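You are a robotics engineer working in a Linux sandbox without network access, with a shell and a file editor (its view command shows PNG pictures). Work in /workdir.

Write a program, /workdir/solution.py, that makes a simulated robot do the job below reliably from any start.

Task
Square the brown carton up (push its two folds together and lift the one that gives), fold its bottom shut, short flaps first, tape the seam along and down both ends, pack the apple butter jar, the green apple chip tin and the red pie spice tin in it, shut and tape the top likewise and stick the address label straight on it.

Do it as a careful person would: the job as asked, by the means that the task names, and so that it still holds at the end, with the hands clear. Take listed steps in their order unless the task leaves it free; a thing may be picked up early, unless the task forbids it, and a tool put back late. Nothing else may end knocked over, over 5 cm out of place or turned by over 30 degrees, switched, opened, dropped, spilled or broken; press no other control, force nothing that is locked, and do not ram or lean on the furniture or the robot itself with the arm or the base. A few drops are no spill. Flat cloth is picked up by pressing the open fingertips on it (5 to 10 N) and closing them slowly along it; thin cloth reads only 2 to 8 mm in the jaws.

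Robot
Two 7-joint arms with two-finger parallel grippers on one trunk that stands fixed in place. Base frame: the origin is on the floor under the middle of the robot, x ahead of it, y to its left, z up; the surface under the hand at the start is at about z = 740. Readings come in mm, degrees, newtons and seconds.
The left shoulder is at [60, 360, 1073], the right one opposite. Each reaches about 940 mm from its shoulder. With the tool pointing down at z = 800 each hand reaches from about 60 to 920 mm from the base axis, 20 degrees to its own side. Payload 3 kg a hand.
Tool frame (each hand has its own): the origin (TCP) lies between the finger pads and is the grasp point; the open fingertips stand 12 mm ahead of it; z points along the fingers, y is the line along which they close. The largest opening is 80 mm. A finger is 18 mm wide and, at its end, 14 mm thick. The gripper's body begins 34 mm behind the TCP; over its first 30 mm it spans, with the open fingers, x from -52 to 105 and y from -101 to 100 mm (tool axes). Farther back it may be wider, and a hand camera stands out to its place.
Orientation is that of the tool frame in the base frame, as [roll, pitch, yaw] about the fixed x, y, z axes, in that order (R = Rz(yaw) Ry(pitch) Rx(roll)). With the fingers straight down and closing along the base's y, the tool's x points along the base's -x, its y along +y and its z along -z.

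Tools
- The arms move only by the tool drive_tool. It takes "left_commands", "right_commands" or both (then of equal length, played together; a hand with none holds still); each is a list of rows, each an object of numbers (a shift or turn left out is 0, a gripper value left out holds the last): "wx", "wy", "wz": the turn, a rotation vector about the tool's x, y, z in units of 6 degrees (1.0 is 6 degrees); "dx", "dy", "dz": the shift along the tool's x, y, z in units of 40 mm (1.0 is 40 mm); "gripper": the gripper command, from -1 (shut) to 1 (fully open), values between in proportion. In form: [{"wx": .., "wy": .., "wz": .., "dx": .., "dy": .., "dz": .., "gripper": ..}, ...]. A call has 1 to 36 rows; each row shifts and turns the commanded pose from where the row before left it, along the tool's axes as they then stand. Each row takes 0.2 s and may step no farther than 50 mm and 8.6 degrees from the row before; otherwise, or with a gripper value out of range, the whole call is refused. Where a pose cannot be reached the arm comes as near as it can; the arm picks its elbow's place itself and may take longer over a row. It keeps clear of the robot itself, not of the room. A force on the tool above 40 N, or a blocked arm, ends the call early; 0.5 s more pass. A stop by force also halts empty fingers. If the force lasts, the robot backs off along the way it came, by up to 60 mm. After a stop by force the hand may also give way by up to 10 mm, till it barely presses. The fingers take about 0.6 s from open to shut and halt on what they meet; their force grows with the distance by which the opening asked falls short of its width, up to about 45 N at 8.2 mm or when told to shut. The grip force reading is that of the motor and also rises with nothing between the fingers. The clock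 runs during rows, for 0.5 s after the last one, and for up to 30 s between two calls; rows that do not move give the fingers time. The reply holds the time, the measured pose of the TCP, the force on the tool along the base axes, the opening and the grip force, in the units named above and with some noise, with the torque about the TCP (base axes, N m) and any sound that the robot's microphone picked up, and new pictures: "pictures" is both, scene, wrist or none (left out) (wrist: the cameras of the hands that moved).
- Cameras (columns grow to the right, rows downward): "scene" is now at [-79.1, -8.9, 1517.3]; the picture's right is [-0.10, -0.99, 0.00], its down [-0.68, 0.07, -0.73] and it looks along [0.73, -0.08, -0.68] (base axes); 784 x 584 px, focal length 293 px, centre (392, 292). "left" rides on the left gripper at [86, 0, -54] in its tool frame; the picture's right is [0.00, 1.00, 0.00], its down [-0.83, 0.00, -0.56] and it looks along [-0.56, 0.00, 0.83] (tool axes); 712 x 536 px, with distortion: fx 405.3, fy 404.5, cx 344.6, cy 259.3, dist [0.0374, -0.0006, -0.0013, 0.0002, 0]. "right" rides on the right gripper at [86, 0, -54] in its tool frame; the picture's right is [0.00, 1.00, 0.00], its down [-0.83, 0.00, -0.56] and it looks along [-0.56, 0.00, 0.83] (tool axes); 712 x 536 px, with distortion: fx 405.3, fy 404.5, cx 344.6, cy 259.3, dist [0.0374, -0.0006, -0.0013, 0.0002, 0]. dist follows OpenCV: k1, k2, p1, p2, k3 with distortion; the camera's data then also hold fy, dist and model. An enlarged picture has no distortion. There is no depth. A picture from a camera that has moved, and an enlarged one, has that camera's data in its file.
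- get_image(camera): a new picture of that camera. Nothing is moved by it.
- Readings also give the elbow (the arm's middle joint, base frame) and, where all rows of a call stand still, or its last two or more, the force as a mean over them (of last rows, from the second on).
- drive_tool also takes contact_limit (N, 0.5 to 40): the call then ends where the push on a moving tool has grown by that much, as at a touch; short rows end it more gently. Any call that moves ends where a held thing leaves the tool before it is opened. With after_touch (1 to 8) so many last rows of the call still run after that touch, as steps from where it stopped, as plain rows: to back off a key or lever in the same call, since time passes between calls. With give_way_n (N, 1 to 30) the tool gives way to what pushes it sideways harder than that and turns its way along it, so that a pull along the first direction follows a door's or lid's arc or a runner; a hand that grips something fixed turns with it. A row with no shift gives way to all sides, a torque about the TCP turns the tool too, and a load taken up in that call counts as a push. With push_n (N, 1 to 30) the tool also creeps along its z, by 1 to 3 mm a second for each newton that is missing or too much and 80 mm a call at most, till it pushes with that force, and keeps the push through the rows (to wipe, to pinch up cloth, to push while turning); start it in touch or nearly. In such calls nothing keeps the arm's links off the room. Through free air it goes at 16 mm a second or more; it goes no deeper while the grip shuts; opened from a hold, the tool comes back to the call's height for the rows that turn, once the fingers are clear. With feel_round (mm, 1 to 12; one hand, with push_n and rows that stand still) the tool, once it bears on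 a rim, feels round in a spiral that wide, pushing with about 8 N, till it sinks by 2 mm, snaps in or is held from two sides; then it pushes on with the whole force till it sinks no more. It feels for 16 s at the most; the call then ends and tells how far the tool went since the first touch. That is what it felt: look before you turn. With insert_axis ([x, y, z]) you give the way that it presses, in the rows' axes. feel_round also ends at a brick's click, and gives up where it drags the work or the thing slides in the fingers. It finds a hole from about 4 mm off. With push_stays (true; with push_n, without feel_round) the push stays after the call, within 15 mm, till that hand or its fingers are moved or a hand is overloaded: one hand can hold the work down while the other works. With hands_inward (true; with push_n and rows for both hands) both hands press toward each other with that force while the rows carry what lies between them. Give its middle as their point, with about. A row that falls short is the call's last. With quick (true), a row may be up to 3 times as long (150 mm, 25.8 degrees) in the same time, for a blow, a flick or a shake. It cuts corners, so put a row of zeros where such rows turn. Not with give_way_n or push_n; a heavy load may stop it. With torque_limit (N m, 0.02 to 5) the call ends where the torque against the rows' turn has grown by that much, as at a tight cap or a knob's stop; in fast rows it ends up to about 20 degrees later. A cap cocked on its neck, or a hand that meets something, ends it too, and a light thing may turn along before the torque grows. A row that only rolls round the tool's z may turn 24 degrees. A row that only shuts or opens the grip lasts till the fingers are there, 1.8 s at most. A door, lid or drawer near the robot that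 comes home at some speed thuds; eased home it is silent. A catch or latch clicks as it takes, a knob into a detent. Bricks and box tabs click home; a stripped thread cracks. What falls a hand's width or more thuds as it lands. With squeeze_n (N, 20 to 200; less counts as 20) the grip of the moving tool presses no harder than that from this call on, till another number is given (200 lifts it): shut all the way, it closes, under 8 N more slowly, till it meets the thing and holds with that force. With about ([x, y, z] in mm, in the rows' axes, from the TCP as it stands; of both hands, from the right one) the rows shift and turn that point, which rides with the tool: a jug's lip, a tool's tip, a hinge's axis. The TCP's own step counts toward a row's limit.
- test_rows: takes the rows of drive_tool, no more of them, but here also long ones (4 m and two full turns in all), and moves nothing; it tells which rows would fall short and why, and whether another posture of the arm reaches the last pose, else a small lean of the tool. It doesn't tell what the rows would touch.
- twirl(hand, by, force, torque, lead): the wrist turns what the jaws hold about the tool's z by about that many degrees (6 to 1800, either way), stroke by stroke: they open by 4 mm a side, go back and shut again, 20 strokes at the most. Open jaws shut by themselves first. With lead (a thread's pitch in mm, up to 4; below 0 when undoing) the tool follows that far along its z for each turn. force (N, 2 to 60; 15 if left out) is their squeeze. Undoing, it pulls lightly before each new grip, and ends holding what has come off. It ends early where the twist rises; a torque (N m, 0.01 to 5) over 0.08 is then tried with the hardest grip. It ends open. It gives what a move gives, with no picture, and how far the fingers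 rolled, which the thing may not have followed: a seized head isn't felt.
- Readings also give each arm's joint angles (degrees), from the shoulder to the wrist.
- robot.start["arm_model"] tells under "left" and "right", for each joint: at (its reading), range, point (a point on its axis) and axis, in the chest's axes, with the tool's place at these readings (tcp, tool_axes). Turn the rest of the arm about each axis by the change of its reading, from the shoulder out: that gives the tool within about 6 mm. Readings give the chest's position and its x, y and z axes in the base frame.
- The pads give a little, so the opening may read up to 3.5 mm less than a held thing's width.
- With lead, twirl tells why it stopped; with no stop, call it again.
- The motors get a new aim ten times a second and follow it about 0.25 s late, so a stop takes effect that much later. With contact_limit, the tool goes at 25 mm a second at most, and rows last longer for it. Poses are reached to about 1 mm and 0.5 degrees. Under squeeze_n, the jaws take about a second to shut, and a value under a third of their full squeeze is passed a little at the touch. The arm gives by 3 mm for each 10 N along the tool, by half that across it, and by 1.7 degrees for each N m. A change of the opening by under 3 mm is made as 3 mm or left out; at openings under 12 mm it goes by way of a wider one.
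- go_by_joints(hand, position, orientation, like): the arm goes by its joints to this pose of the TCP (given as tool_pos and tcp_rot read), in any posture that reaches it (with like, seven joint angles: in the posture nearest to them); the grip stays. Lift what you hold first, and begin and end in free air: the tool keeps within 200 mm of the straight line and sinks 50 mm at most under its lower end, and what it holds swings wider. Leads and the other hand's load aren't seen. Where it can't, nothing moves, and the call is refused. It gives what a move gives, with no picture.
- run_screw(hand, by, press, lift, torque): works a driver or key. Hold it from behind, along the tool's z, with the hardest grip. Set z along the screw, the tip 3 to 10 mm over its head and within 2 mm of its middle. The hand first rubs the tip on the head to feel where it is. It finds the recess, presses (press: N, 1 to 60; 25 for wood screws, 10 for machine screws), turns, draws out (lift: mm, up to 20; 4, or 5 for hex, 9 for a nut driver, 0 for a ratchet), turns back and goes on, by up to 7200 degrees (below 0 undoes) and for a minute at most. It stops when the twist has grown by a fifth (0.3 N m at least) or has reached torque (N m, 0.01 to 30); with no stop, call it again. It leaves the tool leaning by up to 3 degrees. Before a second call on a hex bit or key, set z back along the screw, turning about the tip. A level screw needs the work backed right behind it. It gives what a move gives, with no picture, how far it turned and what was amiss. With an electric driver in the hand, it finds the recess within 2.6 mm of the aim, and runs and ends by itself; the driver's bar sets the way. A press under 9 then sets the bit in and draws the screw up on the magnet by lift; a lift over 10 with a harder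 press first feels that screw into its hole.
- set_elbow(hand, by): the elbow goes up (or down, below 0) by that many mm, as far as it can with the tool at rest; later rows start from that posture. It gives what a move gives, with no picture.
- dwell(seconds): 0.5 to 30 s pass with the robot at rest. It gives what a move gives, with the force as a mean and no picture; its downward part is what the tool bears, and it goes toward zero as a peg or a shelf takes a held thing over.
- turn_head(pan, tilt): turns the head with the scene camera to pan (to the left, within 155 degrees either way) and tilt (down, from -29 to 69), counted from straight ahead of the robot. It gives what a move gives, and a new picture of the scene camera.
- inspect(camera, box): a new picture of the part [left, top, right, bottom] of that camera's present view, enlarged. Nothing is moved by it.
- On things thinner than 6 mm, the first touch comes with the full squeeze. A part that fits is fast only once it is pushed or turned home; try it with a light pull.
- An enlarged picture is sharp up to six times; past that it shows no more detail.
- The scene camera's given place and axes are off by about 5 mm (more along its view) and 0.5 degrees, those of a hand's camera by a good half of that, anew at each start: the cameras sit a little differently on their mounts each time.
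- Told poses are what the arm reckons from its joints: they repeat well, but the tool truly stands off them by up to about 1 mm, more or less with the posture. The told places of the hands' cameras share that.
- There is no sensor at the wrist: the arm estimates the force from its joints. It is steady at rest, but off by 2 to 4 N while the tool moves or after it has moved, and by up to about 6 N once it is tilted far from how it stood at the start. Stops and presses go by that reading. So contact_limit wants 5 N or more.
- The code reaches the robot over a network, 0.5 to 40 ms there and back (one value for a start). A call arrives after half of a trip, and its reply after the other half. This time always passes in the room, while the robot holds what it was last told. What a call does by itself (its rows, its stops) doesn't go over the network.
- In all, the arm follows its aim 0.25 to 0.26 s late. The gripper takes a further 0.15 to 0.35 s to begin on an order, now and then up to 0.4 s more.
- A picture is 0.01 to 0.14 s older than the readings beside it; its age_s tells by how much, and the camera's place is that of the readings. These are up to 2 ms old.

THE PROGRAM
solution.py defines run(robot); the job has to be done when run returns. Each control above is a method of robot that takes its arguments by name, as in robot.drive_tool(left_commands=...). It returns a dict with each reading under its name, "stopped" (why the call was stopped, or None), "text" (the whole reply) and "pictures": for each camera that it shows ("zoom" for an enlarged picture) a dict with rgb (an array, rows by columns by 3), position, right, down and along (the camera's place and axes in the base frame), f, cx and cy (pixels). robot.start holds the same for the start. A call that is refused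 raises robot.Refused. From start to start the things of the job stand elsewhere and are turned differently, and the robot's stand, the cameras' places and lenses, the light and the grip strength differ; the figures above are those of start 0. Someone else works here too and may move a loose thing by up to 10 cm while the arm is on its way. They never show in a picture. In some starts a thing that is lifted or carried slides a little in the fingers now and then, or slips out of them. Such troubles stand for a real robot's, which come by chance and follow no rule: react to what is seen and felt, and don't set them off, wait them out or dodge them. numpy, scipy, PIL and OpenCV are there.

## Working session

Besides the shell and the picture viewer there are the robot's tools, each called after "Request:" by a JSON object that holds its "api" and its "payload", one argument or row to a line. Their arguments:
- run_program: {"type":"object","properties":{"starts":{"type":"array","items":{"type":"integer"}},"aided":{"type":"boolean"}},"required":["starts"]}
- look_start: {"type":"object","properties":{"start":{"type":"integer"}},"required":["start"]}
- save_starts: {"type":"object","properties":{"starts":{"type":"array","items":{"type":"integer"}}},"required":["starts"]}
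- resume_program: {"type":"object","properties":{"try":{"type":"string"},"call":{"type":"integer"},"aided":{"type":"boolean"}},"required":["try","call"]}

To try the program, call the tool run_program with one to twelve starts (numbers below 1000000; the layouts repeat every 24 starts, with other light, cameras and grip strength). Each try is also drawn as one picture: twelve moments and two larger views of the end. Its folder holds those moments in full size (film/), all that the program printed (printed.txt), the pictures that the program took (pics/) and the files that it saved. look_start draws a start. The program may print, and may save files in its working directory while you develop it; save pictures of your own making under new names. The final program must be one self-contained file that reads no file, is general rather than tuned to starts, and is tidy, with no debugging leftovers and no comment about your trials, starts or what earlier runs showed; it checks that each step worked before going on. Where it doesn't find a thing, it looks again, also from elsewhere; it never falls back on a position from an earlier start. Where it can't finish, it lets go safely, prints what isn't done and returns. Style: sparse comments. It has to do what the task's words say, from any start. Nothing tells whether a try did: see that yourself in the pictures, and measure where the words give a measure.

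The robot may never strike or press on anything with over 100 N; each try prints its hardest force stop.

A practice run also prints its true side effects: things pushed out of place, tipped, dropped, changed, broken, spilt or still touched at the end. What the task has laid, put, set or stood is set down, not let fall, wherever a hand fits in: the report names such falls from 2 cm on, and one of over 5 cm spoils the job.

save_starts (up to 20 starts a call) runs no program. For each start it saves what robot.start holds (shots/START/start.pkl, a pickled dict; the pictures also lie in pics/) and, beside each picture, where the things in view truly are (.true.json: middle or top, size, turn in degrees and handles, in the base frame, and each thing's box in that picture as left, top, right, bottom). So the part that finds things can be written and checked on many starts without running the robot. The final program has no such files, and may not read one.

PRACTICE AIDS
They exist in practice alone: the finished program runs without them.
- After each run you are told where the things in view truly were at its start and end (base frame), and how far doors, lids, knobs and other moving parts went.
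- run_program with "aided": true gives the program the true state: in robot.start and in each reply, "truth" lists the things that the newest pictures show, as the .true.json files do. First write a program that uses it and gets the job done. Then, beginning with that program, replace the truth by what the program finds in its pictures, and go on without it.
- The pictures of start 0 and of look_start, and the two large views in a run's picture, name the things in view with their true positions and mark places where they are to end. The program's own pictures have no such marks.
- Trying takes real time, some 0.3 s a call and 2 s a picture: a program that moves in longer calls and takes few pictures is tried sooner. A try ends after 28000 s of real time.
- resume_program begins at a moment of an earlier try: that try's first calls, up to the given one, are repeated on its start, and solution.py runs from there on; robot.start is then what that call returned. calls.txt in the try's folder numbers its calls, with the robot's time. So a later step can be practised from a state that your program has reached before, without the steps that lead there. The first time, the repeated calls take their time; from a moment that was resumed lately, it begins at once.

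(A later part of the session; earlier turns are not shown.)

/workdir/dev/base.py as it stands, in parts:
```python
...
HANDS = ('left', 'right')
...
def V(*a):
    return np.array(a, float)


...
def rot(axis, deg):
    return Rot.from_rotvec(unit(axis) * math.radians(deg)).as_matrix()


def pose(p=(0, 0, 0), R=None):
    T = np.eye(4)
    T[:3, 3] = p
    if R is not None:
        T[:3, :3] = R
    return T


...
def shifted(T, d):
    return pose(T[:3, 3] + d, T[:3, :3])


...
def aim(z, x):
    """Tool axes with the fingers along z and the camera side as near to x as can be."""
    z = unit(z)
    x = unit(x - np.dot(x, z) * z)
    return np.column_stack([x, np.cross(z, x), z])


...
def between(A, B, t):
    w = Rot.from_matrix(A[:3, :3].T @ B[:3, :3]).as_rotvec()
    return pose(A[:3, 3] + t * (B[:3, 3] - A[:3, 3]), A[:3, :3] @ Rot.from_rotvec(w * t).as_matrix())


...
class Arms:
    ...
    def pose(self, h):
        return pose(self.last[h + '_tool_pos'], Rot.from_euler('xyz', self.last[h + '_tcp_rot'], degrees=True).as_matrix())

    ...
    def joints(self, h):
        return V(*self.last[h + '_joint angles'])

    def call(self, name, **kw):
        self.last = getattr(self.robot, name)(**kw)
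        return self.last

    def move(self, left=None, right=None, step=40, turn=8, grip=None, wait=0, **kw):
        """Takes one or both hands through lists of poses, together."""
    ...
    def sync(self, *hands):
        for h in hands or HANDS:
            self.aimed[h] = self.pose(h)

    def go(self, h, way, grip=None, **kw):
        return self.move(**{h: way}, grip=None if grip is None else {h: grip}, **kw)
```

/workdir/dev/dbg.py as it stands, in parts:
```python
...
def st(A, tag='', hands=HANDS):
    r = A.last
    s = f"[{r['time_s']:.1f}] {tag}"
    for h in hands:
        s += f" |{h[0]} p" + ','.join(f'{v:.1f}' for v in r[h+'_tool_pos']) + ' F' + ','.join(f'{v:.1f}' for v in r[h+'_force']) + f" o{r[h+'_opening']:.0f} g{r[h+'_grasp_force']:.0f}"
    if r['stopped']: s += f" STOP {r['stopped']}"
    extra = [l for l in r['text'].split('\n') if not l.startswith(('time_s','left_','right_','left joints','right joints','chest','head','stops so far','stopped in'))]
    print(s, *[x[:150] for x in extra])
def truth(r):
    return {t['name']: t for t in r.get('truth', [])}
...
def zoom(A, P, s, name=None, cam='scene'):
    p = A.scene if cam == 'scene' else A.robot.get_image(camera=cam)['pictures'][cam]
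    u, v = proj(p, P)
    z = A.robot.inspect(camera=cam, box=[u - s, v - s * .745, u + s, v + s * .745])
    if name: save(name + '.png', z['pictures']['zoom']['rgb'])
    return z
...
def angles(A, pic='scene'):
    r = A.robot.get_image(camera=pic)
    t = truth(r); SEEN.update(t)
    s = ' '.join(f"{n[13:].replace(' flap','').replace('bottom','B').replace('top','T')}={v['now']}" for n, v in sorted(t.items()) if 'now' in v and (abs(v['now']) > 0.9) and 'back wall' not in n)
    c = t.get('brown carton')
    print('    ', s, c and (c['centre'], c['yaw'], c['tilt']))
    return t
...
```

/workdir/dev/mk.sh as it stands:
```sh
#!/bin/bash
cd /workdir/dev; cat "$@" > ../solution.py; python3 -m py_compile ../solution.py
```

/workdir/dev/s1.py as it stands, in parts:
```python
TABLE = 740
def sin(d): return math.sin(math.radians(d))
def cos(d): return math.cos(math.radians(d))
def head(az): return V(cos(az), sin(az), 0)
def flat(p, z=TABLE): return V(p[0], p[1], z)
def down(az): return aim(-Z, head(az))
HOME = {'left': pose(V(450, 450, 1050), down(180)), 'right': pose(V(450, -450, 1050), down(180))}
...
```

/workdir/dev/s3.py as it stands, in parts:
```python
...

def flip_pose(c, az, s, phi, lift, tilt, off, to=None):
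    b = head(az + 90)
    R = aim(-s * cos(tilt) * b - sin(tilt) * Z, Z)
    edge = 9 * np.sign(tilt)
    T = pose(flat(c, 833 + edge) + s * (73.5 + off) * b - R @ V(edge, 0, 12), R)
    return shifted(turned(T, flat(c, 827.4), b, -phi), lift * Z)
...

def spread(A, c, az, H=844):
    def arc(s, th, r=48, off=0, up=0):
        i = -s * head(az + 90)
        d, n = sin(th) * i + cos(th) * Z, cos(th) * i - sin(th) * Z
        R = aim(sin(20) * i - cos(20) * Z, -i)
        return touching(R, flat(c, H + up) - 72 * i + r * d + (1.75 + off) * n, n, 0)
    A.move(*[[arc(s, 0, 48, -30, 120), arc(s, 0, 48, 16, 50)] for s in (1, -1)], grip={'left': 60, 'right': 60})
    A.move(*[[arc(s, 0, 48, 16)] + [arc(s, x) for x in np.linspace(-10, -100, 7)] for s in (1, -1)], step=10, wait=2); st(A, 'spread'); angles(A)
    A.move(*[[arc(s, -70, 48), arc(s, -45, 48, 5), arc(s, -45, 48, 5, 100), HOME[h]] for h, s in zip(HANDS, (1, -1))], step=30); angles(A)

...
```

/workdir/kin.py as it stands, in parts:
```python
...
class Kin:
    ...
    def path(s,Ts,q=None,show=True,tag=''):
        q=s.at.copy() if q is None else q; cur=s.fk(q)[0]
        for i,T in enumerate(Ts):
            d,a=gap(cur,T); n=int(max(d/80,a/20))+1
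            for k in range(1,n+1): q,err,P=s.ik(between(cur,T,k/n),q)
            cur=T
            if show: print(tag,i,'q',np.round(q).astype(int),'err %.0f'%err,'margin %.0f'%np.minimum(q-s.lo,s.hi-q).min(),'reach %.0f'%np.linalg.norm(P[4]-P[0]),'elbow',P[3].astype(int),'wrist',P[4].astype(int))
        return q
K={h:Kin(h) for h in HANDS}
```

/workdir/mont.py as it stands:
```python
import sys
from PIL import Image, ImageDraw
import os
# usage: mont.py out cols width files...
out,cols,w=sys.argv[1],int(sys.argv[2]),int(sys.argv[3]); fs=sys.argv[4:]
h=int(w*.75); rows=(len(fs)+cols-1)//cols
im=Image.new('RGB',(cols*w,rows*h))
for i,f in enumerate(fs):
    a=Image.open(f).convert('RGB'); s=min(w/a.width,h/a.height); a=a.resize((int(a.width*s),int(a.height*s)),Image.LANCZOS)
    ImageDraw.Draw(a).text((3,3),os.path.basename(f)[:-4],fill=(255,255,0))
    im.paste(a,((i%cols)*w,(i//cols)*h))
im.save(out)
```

Request:
{"api": "resume_program", "payload": {
  "try": "027_start3",
  "call": 183,
  "aided": true
}}

```text
start 3: the program ran to its end; ended at 335 s after 15 calls; force stops 2, the hardest at 67 N; side effects: none; picture: runs/028_start3/film.png
truly, at the start (base frame, mm): brown carton middle [680.0, 110.0, 742.0], turned -90.0 degrees; apple butter jar middle [656.0, 328.0, 773.0], turned -22.0 degrees; brown carton inside top [635.0, 110.0, 813.0], turned -90.0 degrees; green apple chip tin middle [789.0, 412.0, 775.0], turned -95.0 degrees; red pie spice tin middle [800.0, 318.0, 767.0], turned -48.0 degrees; address label middle [600.0, -240.0, 815.0], turned -90.0 degrees; label feeder middle [626.0, -240.0, 777.0], turned -90.0 degrees; brown carton right bottom flap middle [598.0, -60.0, 744.0], turned to -0.0 degrees (shut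 90.0, open 0.0); brown carton back bottom flap middle [594.0, -30.0, 751.0], turned to 0.0 degrees (shut 90.0, open 0.0); brown carton right wall middle [680.0, -60.0, 744.0], turned to 2.0 degrees (shut 90.0, open 0.0); brown carton back wall middle [680.0, -30.0, 751.0], turned to 178.0 degrees (shut 90.0, open 0.0); brown carton right top flap middle [762.0, -60.0, 744.0], turned to -0.0 degrees (shut 90.0, open 0.0); brown carton back top flap middle [766.0, -30.0, 751.0], turned to 0.0 degrees (shut 90.0, open 0.0); red tape gun middle [729.0, -376.0, 769.0], turned 10.0 degrees; brown carton front bottom flap middle [594.0, 110.0, 742.0], turned to 0.0 degrees (shut 90.0, open 0.0); brown carton left bottom flap middle [598.0, 140.0, 748.0], turned to 0.0 degrees (shut 90.0, open 0.0)
truly, at the end (base frame, mm): brown carton middle [640.0, 24.0, 861.0], turned -20.0 degrees; apple butter jar middle [700.0, 559.0, 773.0], turned -22.0 degrees; brown carton inside top [665.0, 91.0, 906.0], turned -20.0 degrees; address label middle [600.0, -240.0, 815.0], turned -90.0 degrees; brown carton back bottom flap middle [677.0, 125.0, 912.0], turned to 90.3 degrees (shut 90.0, open 0.0); brown carton front bottom flap middle [652.0, 57.0, 912.0], turned to 90.2 degrees (shut 90.0, open 0.0); brown carton back wall middle [689.0, 159.0, 861.0], turned to 90.0 degrees (shut 90.0, open 0.0); brown carton left bottom flap middle [602.0, 114.0, 908.0], turned to 89.9 degrees (shut 90.0, open 0.0); brown carton left wall middle [569.0, 126.0, 861.0], turned to 90.0 degrees (shut 90.0, open 0.0); brown carton front top flap middle [640.0, 23.0, 775.0], turned to -0.6 degrees (shut 90.0, open 0.0); brown carton back top flap middle [689.0, 158.0, 775.0], turned to 0.7 degrees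 (shut 90.0, open 0.0); brown carton right wall middle [760.0, 57.0, 861.0], turned to 90.0 degrees (shut 90.0, open 0.0); brown carton left top flap middle [569.0, 126.0, 779.0], turned to 0.0 degrees (shut 90.0, open 0.0); brown carton right top flap middle [760.0, 57.0, 779.0], turned to -0.0 degrees (shut 90.0, open 0.0); label feeder middle [626.0, -240.0, 777.0], turned -90.0 degrees; red tape gun middle [732.0, -375.0, 769.0], turned 10.0 degrees
truly, parts that move: brown carton right bottom flap turns from 90 (shut) to 0 (open) degrees: -0 at the start, -0 to -0 on the way, -0 at the end; brown carton back bottom flap turns from 90 (shut) to 0 (open) degrees: 0 at the start, 0 to 90.3 on the way, 90.3 at the end; brown carton right wall turns from 90 (shut) to 0 (open) degrees: 2 at the start, 2 to 90 on the way, 90 at the end; brown carton back wall turns from 90 (shut) to 0 (open) degrees: 178 at the start, 90 to 178 on the way, 90 at the end; brown carton right top flap turns from 90 (shut) to 0 (open) degrees: -0 at the start, -0 to -0 on the way, -0 at the end; brown carton back top flap turns from 90 (shut) to 0 (open) degrees: 0 at the start, 0 to 1.1 on the way, 0.7 at the end; brown carton front bottom flap turns from 90 (shut) to 0 (open) degrees: 0 at the start, 0 to 90.3 on the way, 90.2 at the end; brown carton left bottom flap turns from 90 (shut) to 0 (open) degrees: 0 at the start, 0 to 90 on the way, 89.9 at the end
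[318.9] squeezed |l p639.1,196.1,838.4 F2.1,7.1,1.0 o70 g0 |r p580.1,29.1,839.5 F-2.3,-9.6,-1.0 o70 g0
     back B=90.3 front B=90.3 left B=90.0 left wall=90.0 ([585.0, 45.0, 861.0], -20.0, 90)
[323.8] half |l p633.2,194.8,943.1 F1.2,7.7,7.0 o69 g0 |r p575.8,33.1,943.6 F-3.0,-10.5,3.9 o69 g0
     back B=90.3 front B=90.3 left B=90.0 left wall=90.0 ([614.0, 34.0, 861.0], -20.0, 90)
   !! stopped: stopped in row 19 (right hand): the force on the tool passed its limit at 45 N (the readings are from after the stop); the commanded pose is now the measured on
[328.1] over |l p640.0,198.1,891.7 F-1.5,0.1,1.9 o70 g0 |r p582.8,29.5,908.4 F1.2,-1.2,0.5 o70 g0 STOP stopped in row 19 (right hand): the force on the tool passed its limit at 45 N (the readings are from after the stop); the commanded pose is now the measured one
     back B=90.3 back T=1.1 front B=90.2 front T=-1.0 left B=89.9 left wall=90.0 right wall=90.0 ([642.0, 27.0, 861.0], -20.0, 90)
[332.8] down |l p639.1,195.4,831.1 F2.4,7.5,1.0 o70 g0 |r p579.4,28.4,829.5 F-1.3,-9.1,-0.4 o70 g0
     back B=90.3 front B=90.2 left B=89.9 left wall=90.0 right wall=90.0 ([640.0, 24.0, 861.0], -20.0, 90)
     back B=90.3 front B=90.2 left B=89.9 left wall=90.0 right wall=90.0 ([640.0, 24.0, 861.0], -20.0, 90)
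{'name': 'brown carton inside', 'top': [665.0, 91.0, 906.0], 'size': [188.0, 128.0], 'yaw': -20.0}
```

```bash
cd /workdir; ls runs/028_start3/film; python3 mont.py v/m.png 3 600 runs/028_start3/q0.png $(ls runs/028_start3/film/* | sed -n '3,7p'); tail -15 runs/028_start3/calls.txt
```

```text
00_277s.png
01_296s.png
02_311s.png
03_311s.png
04_311s.png
05_319s.png
06_324s.png
07_328s.png
08_333s.png
09_333s.png
10_335s.png
11_335s.png
184 311.3 s get_image
185 315.3 s drive_tool
186 317.2 s drive_tool
187 318.9 s drive_tool
188 318.9 s get_image
189 323.8 s drive_tool
190 323.9 s get_image
191 323.9 s inspect
192 328.1 s drive_tool
193 328.1 s get_image
194 332.8 s drive_tool
195 332.8 s get_image
196 334.0 s drive_tool
197 335.5 s drive_tool
198 335.5 s get_image
```

View /workdir/v/m.png

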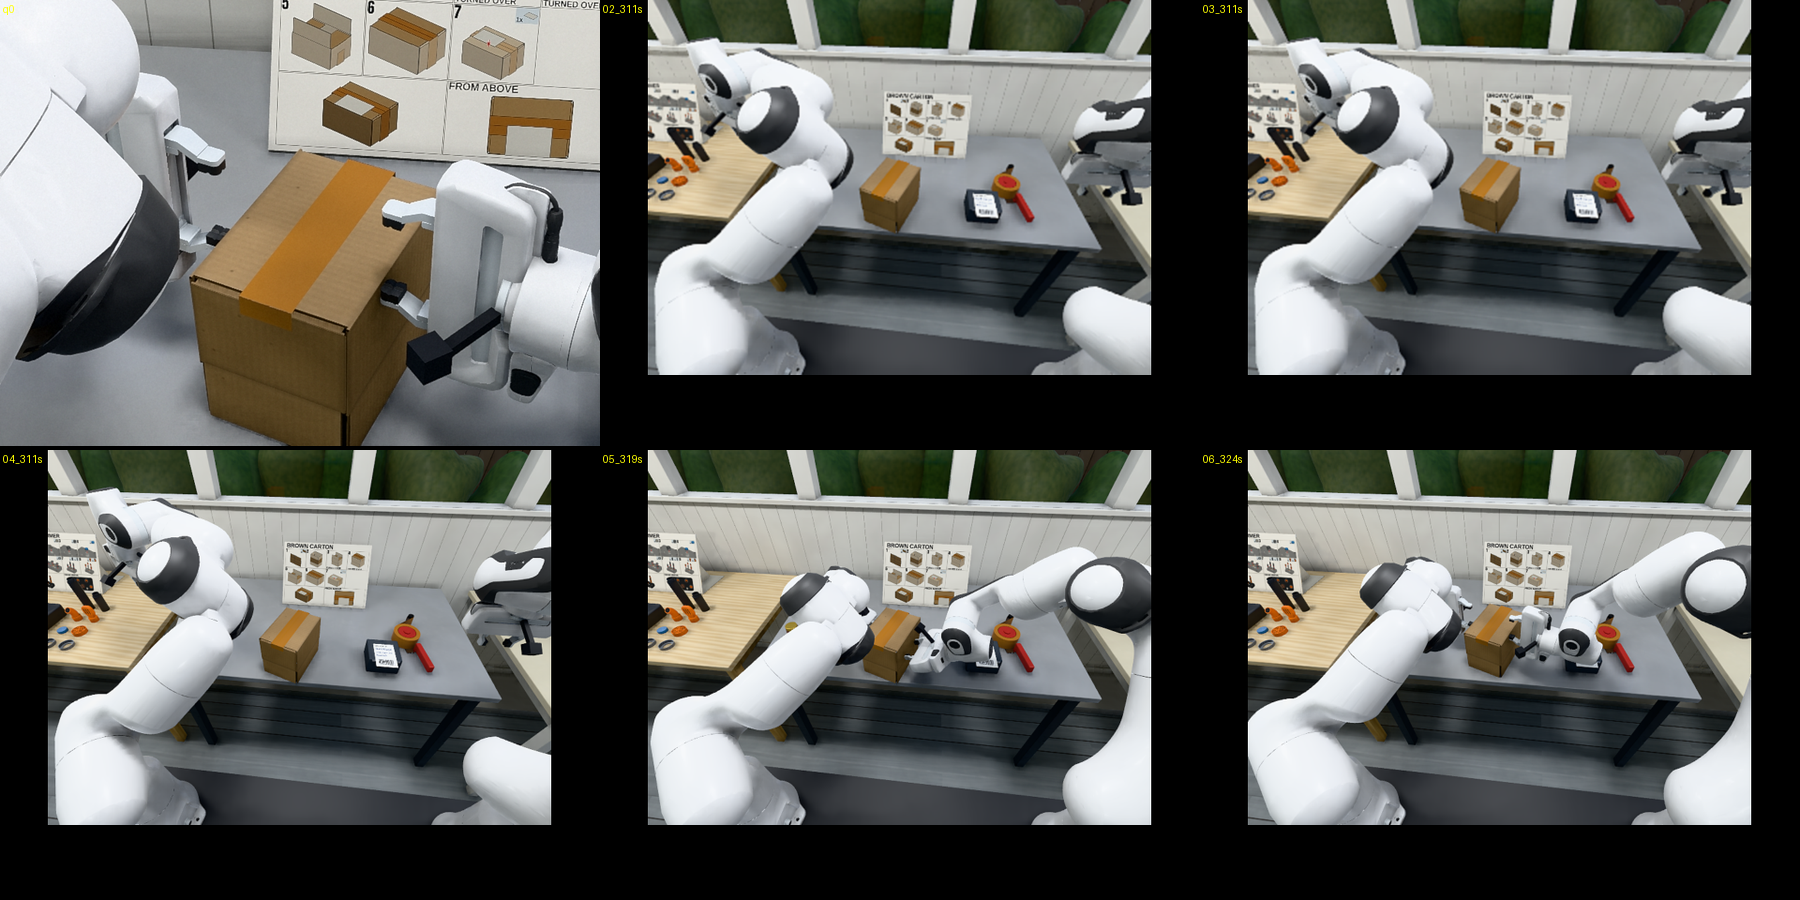

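```bash
cd /workdir; cat > dev/r.py <<'E'
def run(robot):
    A = Arms(robot)
    A.scene = robot.get_image(camera='scene')['pictures']['scene']
    c, az = V(609, 111.8, 740), -20
    print(A.joints('left'), A.joints('right'))
    A.call('go_by_joints', hand='left', position=[450, 450, 1050], orientation=[180, 0, 180], like=[-1, -25, -12, 147, -6, 58, -8]); A.sync(); print(A.joints('left'))
    def both(f, off): return [[flip_pose(c, az, s, *x, off) for x in f] for s in (1, -1)]
    A.move(*both([(0, 120, 25)], 70), grip={'left': 70, 'right': 70})
    A.move(*both([(0, 0, 25)], 12), step=25)
    A.move(*both([(0, 0, 25)], -5), step=5, wait=2); st(A, 'squeezed'); angles(A)
    for f in [(0, 10, 25), (0, 50, 25), (10, 70, 25), (20, 90, 18), (45, 110, 10), (70, 115, 0), (90, 115, 0)]:
        A.move(*both([f], -5), step=8, turn=4); st(A, str(f)); t = truth(robot.get_image(camera='scene'))['brown carton']; print('    ', t['centre'], t['yaw'], t['tilt'])
    zoom(A, flat(c, 930), 110, 'q0')
E
cd dev && ./mk.sh base.py dbg.py s1.py s2.py s3.py r.py
```

```text
(no output)
```

Request:
{"api": "resume_program", "payload": {
  "try": "027_start3",
  "call": 183,
  "aided": true
}}

```text
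start 3: the program ran to its end; ended at 333 s after 21 calls; force stops 0; side effects: parcel is still touched; parcel back is still touched; picture: runs/029_start3/film.png
truly, at the start (base frame, mm): brown carton middle [680.0, 110.0, 742.0], turned -90.0 degrees; apple butter jar middle [656.0, 328.0, 773.0], turned -22.0 degrees; brown carton inside top [635.0, 110.0, 813.0], turned -90.0 degrees; green apple chip tin middle [789.0, 412.0, 775.0], turned -95.0 degrees; red pie spice tin middle [800.0, 318.0, 767.0], turned -48.0 degrees; address label middle [600.0, -240.0, 815.0], turned -90.0 degrees; label feeder middle [626.0, -240.0, 777.0], turned -90.0 degrees; brown carton right bottom flap middle [598.0, -60.0, 744.0], turned to -0.0 degrees (shut 90.0, open 0.0); brown carton back bottom flap middle [594.0, -30.0, 751.0], turned to 0.0 degrees (shut 90.0, open 0.0); brown carton right wall middle [680.0, -60.0, 744.0], turned to 2.0 degrees (shut 90.0, open 0.0); brown carton back wall middle [680.0, -30.0, 751.0], turned to 178.0 degrees (shut 90.0, open 0.0); brown carton right top flap middle [762.0, -60.0, 744.0], turned to -0.0 degrees (shut 90.0, open 0.0); brown carton back top flap middle [766.0, -30.0, 751.0], turned to 0.0 degrees (shut 90.0, open 0.0); red tape gun middle [729.0, -376.0, 769.0], turned 10.0 degrees; brown carton front bottom flap middle [594.0, 110.0, 742.0], turned to 0.0 degrees (shut 90.0, open 0.0); brown carton left bottom flap middle [598.0, 140.0, 748.0], turned to 0.0 degrees (shut 90.0, open 0.0)
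truly, at the end (base frame, mm): brown carton middle [612.0, 35.0, 861.0], turned -20.0 degrees; apple butter jar middle [700.0, 559.0, 773.0], turned -22.0 degrees; brown carton inside top [637.0, 103.0, 906.0], turned -20.0 degrees; green apple chip tin middle [789.0, 412.0, 775.0], turned -95.0 degrees; red pie spice tin middle [800.0, 509.0, 767.0], turned -49.0 degrees; address label middle [600.0, -240.0, 815.0], turned -90.0 degrees; brown carton front bottom flap middle [624.0, 69.0, 912.0], turned to 90.2 degrees (shut 90.0, open 0.0); brown carton back bottom flap middle [649.0, 137.0, 912.0], turned to 90.3 degrees (shut 90.0, open 0.0); brown carton back wall middle [661.0, 170.0, 861.0], turned to 90.1 degrees (shut 90.0, open 0.0); brown carton left bottom flap middle [574.0, 125.0, 908.0], turned to 89.9 degrees (shut 90.0, open 0.0); brown carton left wall middle [541.0, 137.0, 861.0], turned to 90.0 degrees (shut 90.0, open 0.0); brown carton right bottom flap middle [699.0, 80.0, 908.0], turned to 89.9 degrees (shut 90.0, open 0.0); brown carton front top flap middle [612.0, 35.0, 775.0], turned to -0.0 degrees (shut 90.0, open 0.0); brown carton back top flap middle [661.0, 170.0, 775.0], turned to 0.5 degrees (shut 90.0, open 0.0); brown carton right wall middle [732.0, 68.0, 861.0], turned to 90.0 degrees (shut 90.0, open 0.0); brown carton left top flap middle [541.0, 137.0, 779.0], turned to 0.0 degrees (shut 90.0, open 0.0)
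truly, parts that move: brown carton right bottom flap turns from 90 (shut) to 0 (open) degrees: -0 at the start, -0 to 90 on the way, 89.9 at the end; brown carton back bottom flap turns from 90 (shut) to 0 (open) degrees: 0 at the start, 0 to 90.3 on the way, 90.3 at the end; brown carton right wall turns from 90 (shut) to 0 (open) degrees: 2 at the start, 2 to 90 on the way, 90 at the end; brown carton back wall turns from 90 (shut) to 0 (open) degrees: 178 at the start, 90 to 178 on the way, 90.1 at the end; brown carton right top flap turns from 90 (shut) to 0 (open) degrees: -0 at the start, -0 to -0 on the way, -0 at the end; brown carton back top flap turns from 90 (shut) to 0 (open) degrees: 0 at the start, 0 to 0.5 on the way, 0.5 at the end; brown carton front bottom flap turns from 90 (shut) to 0 (open) degrees: 0 at the start, 0 to 90.3 on the way, 90.2 at the end; brown carton left bottom flap turns from 90 (shut) to 0 (open) degrees: 0 at the start, 0 to 90 on the way, 89.9 at the end
[-131.7  -55.6   84.9  106.7   55.1   84.5  -83.9] [-36.7 -26.1  22.8 146.4  11.3  58.7 -22.1]
[ -1.  -24.9 -11.6 147.1  -5.5  57.3  -8.3]
[322.9] squeezed |l p637.9,196.5,838.3 F2.0,10.2,0.9 o70 g0 |r p580.1,28.6,837.6 F-2.7,-12.0,-0.3 o70 g0
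     back B=90.3 front B=90.3 left B=90.0 left wall=90.0 right B=90.0 right wall=90.0 ([585.0, 44.0, 861.0], -20.0, 90)
[323.8] (0, 10, 25) |l p638.2,196.6,847.7 F3.8,9.8,0.8 o70 g0 |r p579.9,28.8,847.7 F-1.9,-10.9,-1.1 o70 g0
     [585.0, 44.0, 861.0] -20.0 90
[325.4] (0, 50, 25) |l p638.1,196.4,888.2 F4.2,9.8,1.6 o70 g0 |r p580.5,28.4,888.0 F-2.7,-11.1,-0.2 o70 g0
     [585.0, 44.0, 861.0] -20.0 90
[326.5] (10, 70, 25) |l p635.6,196.5,907.5 F3.9,9.2,1.2 o70 g0 |r p577.5,30.1,907.4 F-2.0,-13.3,-2.0 o70 g0
     [585.0, 44.0, 861.0] -20.0 90
[327.9] (20, 90, 18) |l p633.6,195.3,926.4 F2.8,6.7,3.2 o70 g0 |r p577.1,32.0,925.6 F-1.1,-10.1,-0.6 o70 g0
     [585.0, 45.0, 863.0] -20.0 91
[329.8] (45, 110, 10) |l p631.5,194.6,942.9 F0.7,7.2,3.6 o70 g0 |r p575.0,33.4,942.0 F-2.2,-9.5,-1.9 o70 g0
     [590.0, 42.0, 862.0] -20.0 90
[331.8] (70, 115, 0) |l p632.1,195.8,946.0 F2.6,9.0,8.6 o69 g0 |r p575.4,33.9,946.2 F-5.0,-12.5,4.8 o69 g0
     [601.0, 39.0, 861.0] -20.0 90
[333.4] (90, 115, 0) |l p631.5,195.8,942.7 F0.5,8.3,8.0 o69 g0 |r p575.8,33.9,943.4 F-2.6,-12.2,5.6 o69 g0
     [612.0, 35.0, 861.0] -20.0 90
```

```bash
cd /workdir
python3 - <<'E'
s=open('dev/s3.py').read()
a=s.index('def flip_pose'); b=s.index('def spread')
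new='''def tip_pose(c, az, s, phi, z, shift, off):
    b = head(az + 90)
    R = rot(b, phi - 42) @ aim(-s * b, Z)
    return pose(flat(c, TABLE + z) + (shift - 60) * head(az) + s * (73.5 + off + 12) * b, R)
TIP = [(0, 150, 0), (10, 185, 15), (25, 215, 40), (45, 228, 65), (65, 220, 90), (82, 195, 105), (90, 174, 110)]

def tip_over(A, c, az):
    def both(f, off): return [[tip_pose(c, az, s, *x, off) for x in f] for s in (1, -1)]
    A.move(*both([(0, 240, 0)], 60), grip={'left': 44, 'right': 44})
    A.move(*both([(0, 135, 0)], 12), step=25)
    A.move(*both([(0, 135, 0)], -4), step=5, wait=2); st(A, 'squeezed'); angles(A)
    A.move(*both(TIP, -4), step=15, turn=6); st(A, 'over'); angles(A); zoom(A, flat(c, 930), 110, 'q0')
    A.move(*both([(90, 164, 110)], -4), step=4, wait=1); st(A, 'down'); angles(A)
    A.move(*both([(90, 164, 110)], 10), step=5)
    A.move(*both([(60, 270, 90)], 70))

def right_way(c, az, to, az2, p0=15):
    s, b = head(az), head(az + 90)
    def hand(p, az): return rot(head(az + 90), p) @ aim(head(az), -Z)
    T = pose(flat(c, TABLE + 112) + 72 * b + (50 - 135 + 17) * s, hand(p0, az))
    U = pose(flat(to, TABLE + 157) + 72 * head(az2 + 90) + 8 * head(az2), hand(p0 + 90, az2))
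    return T, [shifted(T, 40 * Z), shifted(between(T, U, .3), 85 * Z), shifted(between(T, U, .6), 80 * Z), shifted(U, 30 * Z)], U

def set_upright(A, c, az, to, az2):
    T, way, U = right_way(c, az, to, az2)
    A.move([shifted(T, -90 * T[:3, 2] + 90 * Z + 40 * Y), shifted(T, -50 * T[:3, 2])], HOME['right'], grip={'left': 50})
    A.go('left', T, step=15)
    A.move(grip={'left': 0}, wait=3); st(A, 'pinched', ['left']); angles(A)
    A.go('left', way, step=20, turn=6); st(A, 'hang', ['left']); angles(A)
    A.go('left', U, step=6, wait=2); st(A, 'down', ['left']); angles(A)
    A.move(grip={'left': 50}, wait=1)
    A.go('left', [shifted(U, 60 * Z), HOME['left']])

'''
open('dev/s3.py','w').write(s[:a]+new+s[b:])
E
python3 - <<'E'
import sys; sys.path.insert(0,'dev')
from kin import *
exec(open('dev/s1.py').read()); exec(open('dev/s3.py').read())
for c,az in ((V(609,112,0),-20),(V(540,60,0),-10),(V(655,119,0),-10)):
  for h,s in (('left',1),('right',-1)):
    Ts=[HOME[h],tip_pose(c,az,s,0,135,0,0),tip_pose(c,az,s,90,164,110,0)]
    if h=='left':
        T,way,U=right_way(c,az,c,az); Ts+=[tip_pose(c,az,s,60,270,90,70),shifted(T, -90 * T[:3, 2] + 90 * Z + 40 * Y),shifted(T, -50 * T[:3, 2]),T,way[1],U]
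    print(h,c,az); K[h].path(Ts+[HOME[h]])
E
```

```text
left [609. 112.   0.] -20
 0 q [ -1 -25 -12 147  -6  58  -8] err 0 margin 27 reach 363 elbow [   0  375 1393] wrist [ 362  437 1256]
 1 q [  0  46  -8 102  71 107 -14] err 0 margin 53 reach 570 elbow [ 344  370 1233] wrist [614 421 952]
 2 q [  5  57 -11  78  81 111  90] err 0 margin 29 reach 650 elbow [ 369  349 1176] wrist [700 389 969]
 3 q [ -2  48 -11  79  78 118  67] err 0 margin 51 reach 647 elbow [ 347  385 1225] wrist [ 698  465 1067]
 4 q [-104   61   89  162  160   36  115] err 93 margin 4 reach 280 elbow [  72  648 1224] wrist [ 334  410 1055]
 5 q [-83  80  66 152 160  47 104] err 30 margin 4 reach 338 elbow [ 171  666 1094] wrist [370 366 938]
 6 q [-76  83  66 143 160  46 104] err 39 margin 4 reach 385 elbow [ 212  648 1078] wrist [415 349 925]
 7 q [-37  16  50 125 160   4 115] err 408 margin 4 reach 474 elbow [ 207  392 1362] wrist [ 520  282 1153]
 8 q [ 60  73 -50  34 160 -29 115] err 1025 margin 4 reach 718 elbow [ 272  115 1115] wrist [ 558 -153 1131]
 9 q [ 59  28 -72  94 160 -29 115] err 744 margin 4 reach 601 elbow [ 214  256 1341] wrist [ 599  333 1336]
right [609. 112.   0.] -20
 0 q [ -4 -25  -9 147  -5  57  -9] err 0 margin 27 reach 363 elbow [   1 -369 1394] wrist [ 363 -435 1256]
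 1 q [ 15  33  16 129 135  70 -35] err 0 margin 29 reach 456 elbow [ 285 -277 1294] wrist [ 442 -138  962]
 2 q [-12  43  37 115 117  55  60] err 0 margin 47 reach 520 elbow [ 327 -365 1260] wrist [ 538 -173  990]
 3 q [-26 -25  12 147   6  58 -18] err 0 margin 27 reach 363 elbow [  13 -318 1393] wrist [ 366 -422 1256]
left [540.  60.   0.] -10
 0 q [ -1 -25 -12 147  -6  58  -8] err 0 margin 27 reach 363 elbow [   0  375 1393] wrist [ 362  437 1256]
 1 q [  8  33  -9 128  83  97 -24] err 0 margin 46 reach 459 elbow [ 300  338 1293] wrist [504 363 958]
 2 q [  9  40  -8 109  86  98  79] err 0 margin 40 reach 544 elbow [ 324  331 1263] wrist [595 347 979]
 3 q [  4  27 -12 114  80 105  56] err 0 margin 60 reach 523 elbow [ 273  363 1319] wrist [ 579  421 1079]
 4 q [-114   95   52  170  160   63   70] err 223 margin 4 reach 235 elbow [ -6 669 994] wrist [250 378 935]
 5 q [-78  94  54 165 159  79  92] err 0 margin 5 reach 263 elbow [ 191  650 1004] wrist [257 272 922]
 6 q [-73  95  58 157 160  76  93] err 17 margin 4 reach 310 elbow [ 216  637 1001] wrist [305 266 909]
 7 q [-69  95  80 166 160  99  55] err 405 margin 4 reach 259 elbow [ 247  623 1030] wrist [ 280  232 1029]
 8 q [-16  95 108 170 160 158  45] err 975 margin 4 reach 236 elbow [ 386  374 1070] wrist [  82  137 1148]
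 9 q [ -19   95  160  153  -21  175 -205] err 558 margin 4 reach 332 elbow [ 373  437 1122] wrist [ 133  265 1382]
right [540.  60.   0.] -10
 0 q [ -4 -25  -9 147  -5  57  -9] err 0 margin 27 reach 363 elbow [   1 -369 1394] wrist [ 363 -435 1256]
 1 q [ 19  27   3 140 121  82 -32] err 0 margin 34 reach 399 elbow [ 263 -284 1317] wrist [ 414 -214  961]
 2 q [  4  31  12 125 111  75  68] err 0 margin 49 reach 475 elbow [ 291 -324 1300] wrist [ 508 -231  986]
 3 q [ -3 -25 -10 147  -5  57  -9] err 0 margin 27 reach 363 elbow [   0 -371 1393] wrist [ 363 -436 1256]
left [655. 119.   0.] -10
 0 q [ -1 -25 -12 147  -6  58  -8] err 0 margin 27 reach 363 elbow [   0  375 1393] wrist [ 362  437 1256]
 1 q [ -1  45  -7 104  79 102 -13] err 0 margin 54 reach 562 elbow [ 341  373 1238] wrist [604 424 952]
 2 q [  1  56  -8  79  85 104  91] err 0 margin 28 reach 646 elbow [ 368  365 1180] wrist [695 408 967]
 3 q [ -5  45  -9  83  81 110  67] err 0 margin 52 reach 634 elbow [ 339  396 1238] wrist [ 681  482 1067]
 4 q [-101   95   72  163  160   55   76] err 140 margin 4 reach 273 elbow [  74  681 1020] wrist [320 376 993]
 5 q [-83  95  64 150 160  59  89] err 52 margin 4 reach 348 elbow [ 170  660 1008] wrist [370 335 916]
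 6 q [-76  95  66 141 160  57  92] err 67 margin 4 reach 396 elbow [ 210  643 1012] wrist [419 327 908]
 7 q [-71  95  86 153 160  84  52] err 488 margin 4 reach 329 elbow [ 237  631 1039] wrist [ 373  263 1049]
 8 q [-33  95 104 167 160 143  42] err 1039 margin 4 reach 254 elbow [ 369  464 1065] wrist [ 163  137 1138]
 9 q [ -19   95  160  153  -21  175 -205] err 558 margin 4 reach 332 elbow [ 373  437 1122] wrist [ 133  265 1382]
right [655. 119.   0.] -10
 0 q [ -4 -25  -9 147  -5  57  -9] err 0 margin 27 reach 363 elbow [   1 -369 1394] wrist [ 363 -435 1256]
 1 q [ 15  39  11 116 118  71 -23] err 0 margin 46 reach 515 elbow [ 309 -279 1267] wrist [ 517 -153  958]
 2 q [  2  48  21  97 104  62  78] err 0 margin 41 reach 589 elbow [ 345 -321 1227] wrist [ 610 -170  980]
 3 q [ -9 -24  -4 147  -2  57 -11] err 0 margin 27 reach 362 elbow [   3 -356 1394] wrist [ 363 -432 1256]
```

```bash
cd /workdir; python3 - <<'E'
s=open('dev/s3.py').read()
a=s.index('def right_way'); b=s.index('def set_upright')
new='''def right_way(c, az, to, az2, p0=15):
    s, b = head(az), head(az + 90)
    R = aim(cos(p0) * s - sin(p0) * Z, b)
    hinge = flat(c, TABLE + 205.5) + (50 - 135 + 66) * s
    T = pose(hinge - 47 * R[:, 2], R)
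    U = pose(flat(to, TABLE + 100 + 47) + 102 * head(az2), down(az2 + 90))
    return T, [shifted(T, 40 * Z), shifted(between(T, U, .3), 75 * Z), shifted(between(T, U, .6), 90 * Z), shifted(U, 70 * Z)], U

'''
open('dev/s3.py','w').write(s[:a]+new+s[b:])
E
python3 - <<'E'
import sys; sys.path.insert(0,'dev')
from kin import *
exec(open('dev/s1.py').read()); exec(open('dev/s3.py').read())
for c,az in ((V(609,112,0),-20),(V(560,60,0),-10),(V(655,119,0),-10)):
  for h,s in (('left',1),):
    Ts=[HOME[h],tip_pose(c,az,s,0,135,0,0),tip_pose(c,az,s,90,164,110,0)]
    if h=='left':
        T,way,U=right_way(c,az,c,az); Ts+=[tip_pose(c,az,s,60,270,90,70),shifted(T, -90 * T[:3, 2] + 90 * Z + 40 * Y),shifted(T, -50 * T[:3, 2]),T,way[1],U]
    print(h,c,az); K[h].path(Ts+[HOME[h]])
E
```

```text
left [609. 112.   0.] -20
 0 q [ -1 -25 -12 147  -6  58  -8] err 0 margin 27 reach 363 elbow [   0  375 1393] wrist [ 362  437 1256]
 1 q [  0  46  -8 102  71 107 -14] err 0 margin 53 reach 570 elbow [ 344  370 1233] wrist [614 421 952]
 2 q [  5  57 -11  78  81 111  90] err 0 margin 29 reach 650 elbow [ 369  349 1176] wrist [700 389 969]
 3 q [ -2  48 -11  79  78 118  67] err 0 margin 51 reach 647 elbow [ 347  385 1225] wrist [ 698  465 1067]
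 4 q [ -8 -36  34 160 160  25 115] err 65 margin 4 reach 289 elbow [ -64  295 1368] wrist [ 283  227 1199]
 5 q [-47 -29  80 156 160  42 115] err 158 margin 4 reach 315 elbow [  23  202 1356] wrist [ 318  182 1098]
 6 q [-66 -28  97 147 160  43 115] err 155 margin 4 reach 361 elbow [  71  184 1347] wrist [ 364  166 1086]
 7 q [-101  -13  128  121  160    0  115] err 45 margin 4 reach 494 elbow [ 145  255 1370] wrist [ 471  118 1199]
 8 q [-153  -60  160   33  160  -29   81] err 633 margin 4 reach 718 elbow [ 350  241 1162] wrist [ 713  108 1230]
 9 q [-121  -28  108   94  160  -29  115] err 745 margin 4 reach 601 elbow [ 214  256 1341] wrist [ 599  333 1336]
left [560.  60.   0.] -10
 0 q [ -1 -25 -12 147  -6  58  -8] err 0 margin 27 reach 363 elbow [   0  375 1393] wrist [ 362  437 1256]
 1 q [  7  35  -8 124  83  97 -22] err 0 margin 50 reach 476 elbow [ 307  340 1285] wrist [521 363 957]
 2 q [  8  42  -7 105  86  98  81] err 0 margin 38 reach 561 elbow [ 331  334 1252] wrist [613 347 978]
 3 q [  3  29 -10 110  81 105  58] err 0 margin 61 reach 541 elbow [ 285  364 1309] wrist [ 597  421 1077]
 4 q [111 -95 -94 170 160 100 -27] err 254 margin 4 reach 235 elbow [ 247  625 1039] wrist [ 257  233 1060]
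 5 q [ 117  -95 -107  165  160   94  -10] err 136 margin 4 reach 262 elbow [ 272  602 1020] wrist [261 210 998]
 6 q [ 120  -95 -105  158  160   89   -9] err 156 margin 4 reach 306 elbow [ 283  592 1023] wrist [308 201 993]
 7 q [134 -95 -87 157 160 105 -29] err 468 margin 4 reach 307 elbow [ 337  531 1049] wrist [ 278  144 1088]
 8 q [158 -95 -73 155 160 133 -32] err 996 margin 4 reach 320 elbow [ 383  406 1069] wrist [ 186   80 1164]
 9 q [ 160  -95   -1  152  -18  175 -205] err 557 margin 4 reach 336 elbow [ 363  468 1127] wrist [ 105  368 1406]
left [655. 119.   0.] -10
 0 q [ -1 -25 -12 147  -6  58  -8] err 0 margin 27 reach 363 elbow [   0  375 1393] wrist [ 362  437 1256]
 1 q [ -1  45  -7 104  79 102 -13] err 0 margin 54 reach 562 elbow [ 341  373 1238] wrist [604 424 952]
 2 q [  1  56  -8  79  85 104  91] err 0 margin 28 reach 646 elbow [ 368  365 1180] wrist [695 408 967]
 3 q [ -5  45  -9  83  81 110  67] err 0 margin 52 reach 634 elbow [ 339  396 1238] wrist [ 681  482 1067]
 4 q [-33 -40  61 151 160  21 115] err 156 margin 4 reach 343 elbow [ -43  207 1342] wrist [ 318  171 1195]
 5 q [-60 -40  94 145 160  33 115] err 230 margin 4 reach 371 elbow [  26  138 1310] wrist [ 354  134 1093]
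 6 q [-74 -40 104 137 160  34 115] err 221 margin 4 reach 414 elbow [  77  128 1302] wrist [ 402  127 1081]
 7 q [-106  -23  130  109  160   -6  115] err 112 margin 4 reach 542 elbow [ 169  210 1341] wrist [ 515   94 1197]
 8 q [-157  -63  160   30  160  -29   88] err 625 margin 4 reach 719 elbow [ 362  264 1149] wrist [ 732  153 1222]
 9 q [-121  -28  108   94  160  -29  115] err 745 margin 4 reach 601 elbow [ 214  256 1341] wrist [ 599  333 1336]
```

```bash
cd /workdir; python3 - <<'E'
import sys; sys.path.insert(0,'dev')
from kin import *
exec(open('dev/s1.py').read()); exec(open('dev/s3.py').read())
def long_way(c, az, to, az2, p0=20,sh=50):
    s, b = head(az), head(az + 90)
    def hand(p, az): return rot(head(az + 90), p) @ aim(head(az), -Z)
    T = pose(flat(c, TABLE + 135) + 72 * b + (sh - 135 + 17) * s, hand(p0, az))
    U = pose(flat(to, TABLE + 157) + 72 * head(az2 + 90) + 31 * head(az2), hand(p0 + 90, az2))
    return T, [shifted(T, 40 * Z), shifted(between(T, U, .3), 85 * Z), shifted(between(T, U, .6), 80 * Z), shifted(U, 30 * Z)], U
for c,az in ((V(609,112,0),-20),(V(560,60,0),-10),(V(655,119,0),-10)):
  for name,(T,way,U) in (('short',right_way(c+40*head(az),az,c,az,20)),('long',long_way(c+40*head(az),az,c,az))):
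    Ts=[HOME['left'],shifted(T, -70 * T[:3, 2] + 70 * Z),shifted(T, -50 * T[:3, 2]),T,way[1],U]
    print(name,c,az); K['left'].path(Ts)
E
```

```text
short [609. 112.   0.] -20
 0 q [ -1 -25 -12 147  -6  58  -8] err 0 margin 27 reach 363 elbow [   0  375 1393] wrist [ 362  437 1256]
 1 q [  95  -47  -73  151 -148   39   23] err 0 margin 16 reach 342 elbow [ 156  567 1306] wrist [ 381  281 1158]
 2 q [ 109  -55  -91  149 -160   48   23] err 5 margin 4 reach 350 elbow [ 221  580 1251] wrist [ 399  274 1081]
 3 q [ 118  -55  -99  140 -160   47   25] err 17 margin 4 reach 397 elbow [ 258  554 1244] wrist [ 443  257 1067]
 4 q [ 122  -44  -97  128 -114   32   -8] err 0 margin 42 reach 458 elbow [ 249  508 1293] wrist [ 498  245 1141]
 5 q [154 -79 -98  84 -79  84 -54] err 0 margin 10 reach 632 elbow [ 376  425 1120] wrist [ 655  150 1093]
long [609. 112.   0.] -20
 0 q [ -1 -25 -12 147  -6  58  -8] err 0 margin 27 reach 363 elbow [   0  375 1393] wrist [ 362  437 1256]
 1 q [ 136  -23 -121  166    0  -29  -21] err 335 margin 4 reach 257 elbow [ 225  421 1347] wrist [287 276 987]
 2 q [ 123  -68 -114  161    0  -29  -65] err 405 margin 4 reach 283 elbow [ 290  574 1161] wrist [288 238 958]
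 3 q [ 128  -75 -115  151    0  -29  -69] err 377 margin 4 reach 343 elbow [ 313  560 1121] wrist [339 212 941]
 4 q [ 148  -24 -117  134   63  -24  -70] err 0 margin 9 reach 432 elbow [ 236  385 1346] wrist [ 442  161 1097]
 5 q [ 160  -55 -139   50  137  -29 -172] err 719 margin 4 reach 705 elbow [ 355  410 1201] wrist [ 746  386 1229]
short [560.  60.   0.] -10
 0 q [ -1 -25 -12 147  -6  58  -8] err 0 margin 27 reach 363 elbow [   0  375 1393] wrist [ 362  437 1256]
 1 q [  -1  -20   39  148 -129   24   63] err 0 margin 26 reach 357 elbow [  12  307 1391] wrist [ 314  144 1199]
 2 q [   0   -4   39  148 -136   40   67] err 0 margin 26 reach 358 elbow [ 102  307 1392] wrist [ 332  134 1125]
 3 q [  -2    7   38  141 -140   43   64] err 0 margin 24 reach 394 elbow [ 162  312 1379] wrist [ 379  130 1106]
 4 q [  -5    5   32  130 -100   15   19] err 0 margin 44 reach 451 elbow [ 162  324 1380] wrist [ 453  163 1171]
 5 q [ -6  43  41  95 -34  55 -53] err 0 margin 56 reach 597 elbow [ 326  334 1259] wrist [ 600  106 1093]
long [560.  60.   0.] -10
 0 q [ -1 -25 -12 147  -6  58  -8] err 0 margin 27 reach 363 elbow [   0  375 1393] wrist [ 362  437 1256]
 1 q [-60 -62 100 169   0 -29  68] err 210 margin 4 reach 240 elbow [  -9   71 1209] wrist [ 272  263 1016]
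 2 q [-64 -87 111 163   1 -29  93] err 239 margin 4 reach 276 elbow [ -11   41 1060] wrist [299 265 975]
 3 q [-72 -89 111 154   1 -29  92] err 237 margin 4 reach 326 elbow [  35   35 1046] wrist [346 257 956]
 4 q [-83 -18 108 149  -7 -16  30] err 0 margin 17 reach 350 elbow [ 123  230 1366] wrist [ 375  209 1065]
 5 q [-111  -48  122   97   41   81  -13] err 0 margin 42 reach 589 elbow [ 221  139 1252] wrist [ 589  108 1120]
short [655. 119.   0.] -10
 0 q [ -1 -25 -12 147  -6  58  -8] err 0 margin 27 reach 363 elbow [   0  375 1393] wrist [ 362  437 1256]
 1 q [   4   -7   20  139 -148   24   67] err 0 margin 16 reach 407 elbow [  94  329 1396] wrist [ 409  196 1202]
 2 q [ -27    7   53  139 -153   37   67] err 0 margin 11 reach 407 elbow [ 168  342 1380] wrist [ 427  193 1125]
 3 q [ -40   28   64  132 -153   44   49] err 0 margin 11 reach 440 elbow [ 244  418 1336] wrist [ 473  209 1095]
 4 q [ -32   22   52  119 -103   18    6] err 0 margin 51 reach 501 elbow [ 233  390 1347] wrist [ 536  228 1156]
 5 q [-12  59  50  74 -46  67 -59] err 0 margin 40 reach 661 elbow [ 365  361 1188] wrist [ 688  159 1093]
long [655. 119.   0.] -10
 0 q [ -1 -25 -12 147  -6  58  -8] err 0 margin 27 reach 363 elbow [   0  375 1393] wrist [ 362  437 1256]
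 1 q [ 85  37 -66 159   0 -29  36] err 290 margin 4 reach 295 elbow [ 153  149 1304] wrist [335 297 989]
 2 q [ 90  75 -68 154   0 -29  72] err 338 margin 4 reach 326 elbow [ 136   47 1127] wrist [362 320 956]
 3 q [ 83  77 -66 143   0 -29  72] err 310 margin 4 reach 384 elbow [ 175   56 1109] wrist [415 313 935]
 4 q [ 42  16 -27 137  -7 -14  15] err 0 margin 19 reach 416 elbow [ 204  282 1355] wrist [ 461  250 1060]
 5 q [14 43  1 77  1 79  5] err 0 margin 56 reach 651 elbow [ 328  290 1246] wrist [ 687  193 1121]
```

```bash
cd /workdir; python3 - <<'E'
s=open('dev/s3.py').read()
a=s.index('def tip_pose'); b=s.index('def spread')
new='''def tip(A, c, az, size, grip, roll, shift):
    """Turns the carton a quarter over, its top going away. grip: (along, up) from the middle of its foot."""
    s, b = head(az), head(az + 90)
    ahead, up = size / 2 - grip[0], grip[1]
    def hands(legs, off):
        return [[pose(flat(c, TABLE + z) + (grip[0] + shift * t) * s + side * (85.5 + off) * b, rot(b, phi + roll) @ aim(-side * b, Z))
                 for phi, z, t in legs] for side in (1, -1)]
    way = [(phi, up * cos(phi) + ahead * sin(phi) + 14, phi / 90) for phi in range(0, 91, 10)]
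    A.move(*hands([(0, max(up + 60, 200), 0)], 50), grip={'left': 44, 'right': 44})
    A.move(*hands([(0, up, 0)], 12), step=25)
    A.move(*hands([(0, up, 0)], -4), step=5, wait=2); st(A, 'squeezed'); angles(A)
    A.move(*hands(way, -4), step=15, turn=6); st(A, 'over'); angles(A); zoom(A, flat(c, 900), 110, f'q{size:.0f}')
    A.move(*hands([(90, ahead - 1, 1)], -4), step=4, wait=1); st(A, 'down'); angles(A)
    A.move(*hands([(90, ahead - 1, 1)], 10), step=5)
    A.move(*hands([(90, ahead + 40, 1)], 25))

def flip(A, c, az):
    s = head(az)
    tip(A, c, az, 207.5, (-45, 135), -45, 95)
    # now on its end: taped face 40 beyond the grip
    face = 50 + 39.75
    tip(A, c + (face - 87) * s, az, 174, (87 - 86, 125), -80, -(face - 86) + 21.25)
    A.move(*[[shifted(A.aimed[h], 130 * Z), HOME[h]] for h in HANDS])

'''
open('dev/s3.py','w').write(s[:a]+new+s[b:])
E
cat > dev/r.py <<'E'
def run(robot):
    A = Arms(robot)
    A.scene = robot.get_image(camera='scene')['pictures']['scene']
    c, az = V(609, 111.8, 740), -20
    A.call('go_by_joints', hand='left', position=[450, 450, 1050], orientation=[180, 0, 180], like=[-1, -25, -12, 147, -6, 58, -8]); A.sync()
    flip(A, c, az)
    t = angles(A); print(t.get('brown carton inside'))
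    if abs(t['brown carton']['centre'][2] - 795) > 6: return
    c = flat(t['brown carton inside']['top'])
    spread(A, c, az)
    t = angles(A); print(t.get('brown carton inside'))
    zoom(A, flat(c, 830), 80, 'q1')
E
cd dev && ./mk.sh base.py dbg.py s1.py s2.py s3.py r.py
```

```text
(no output)
```

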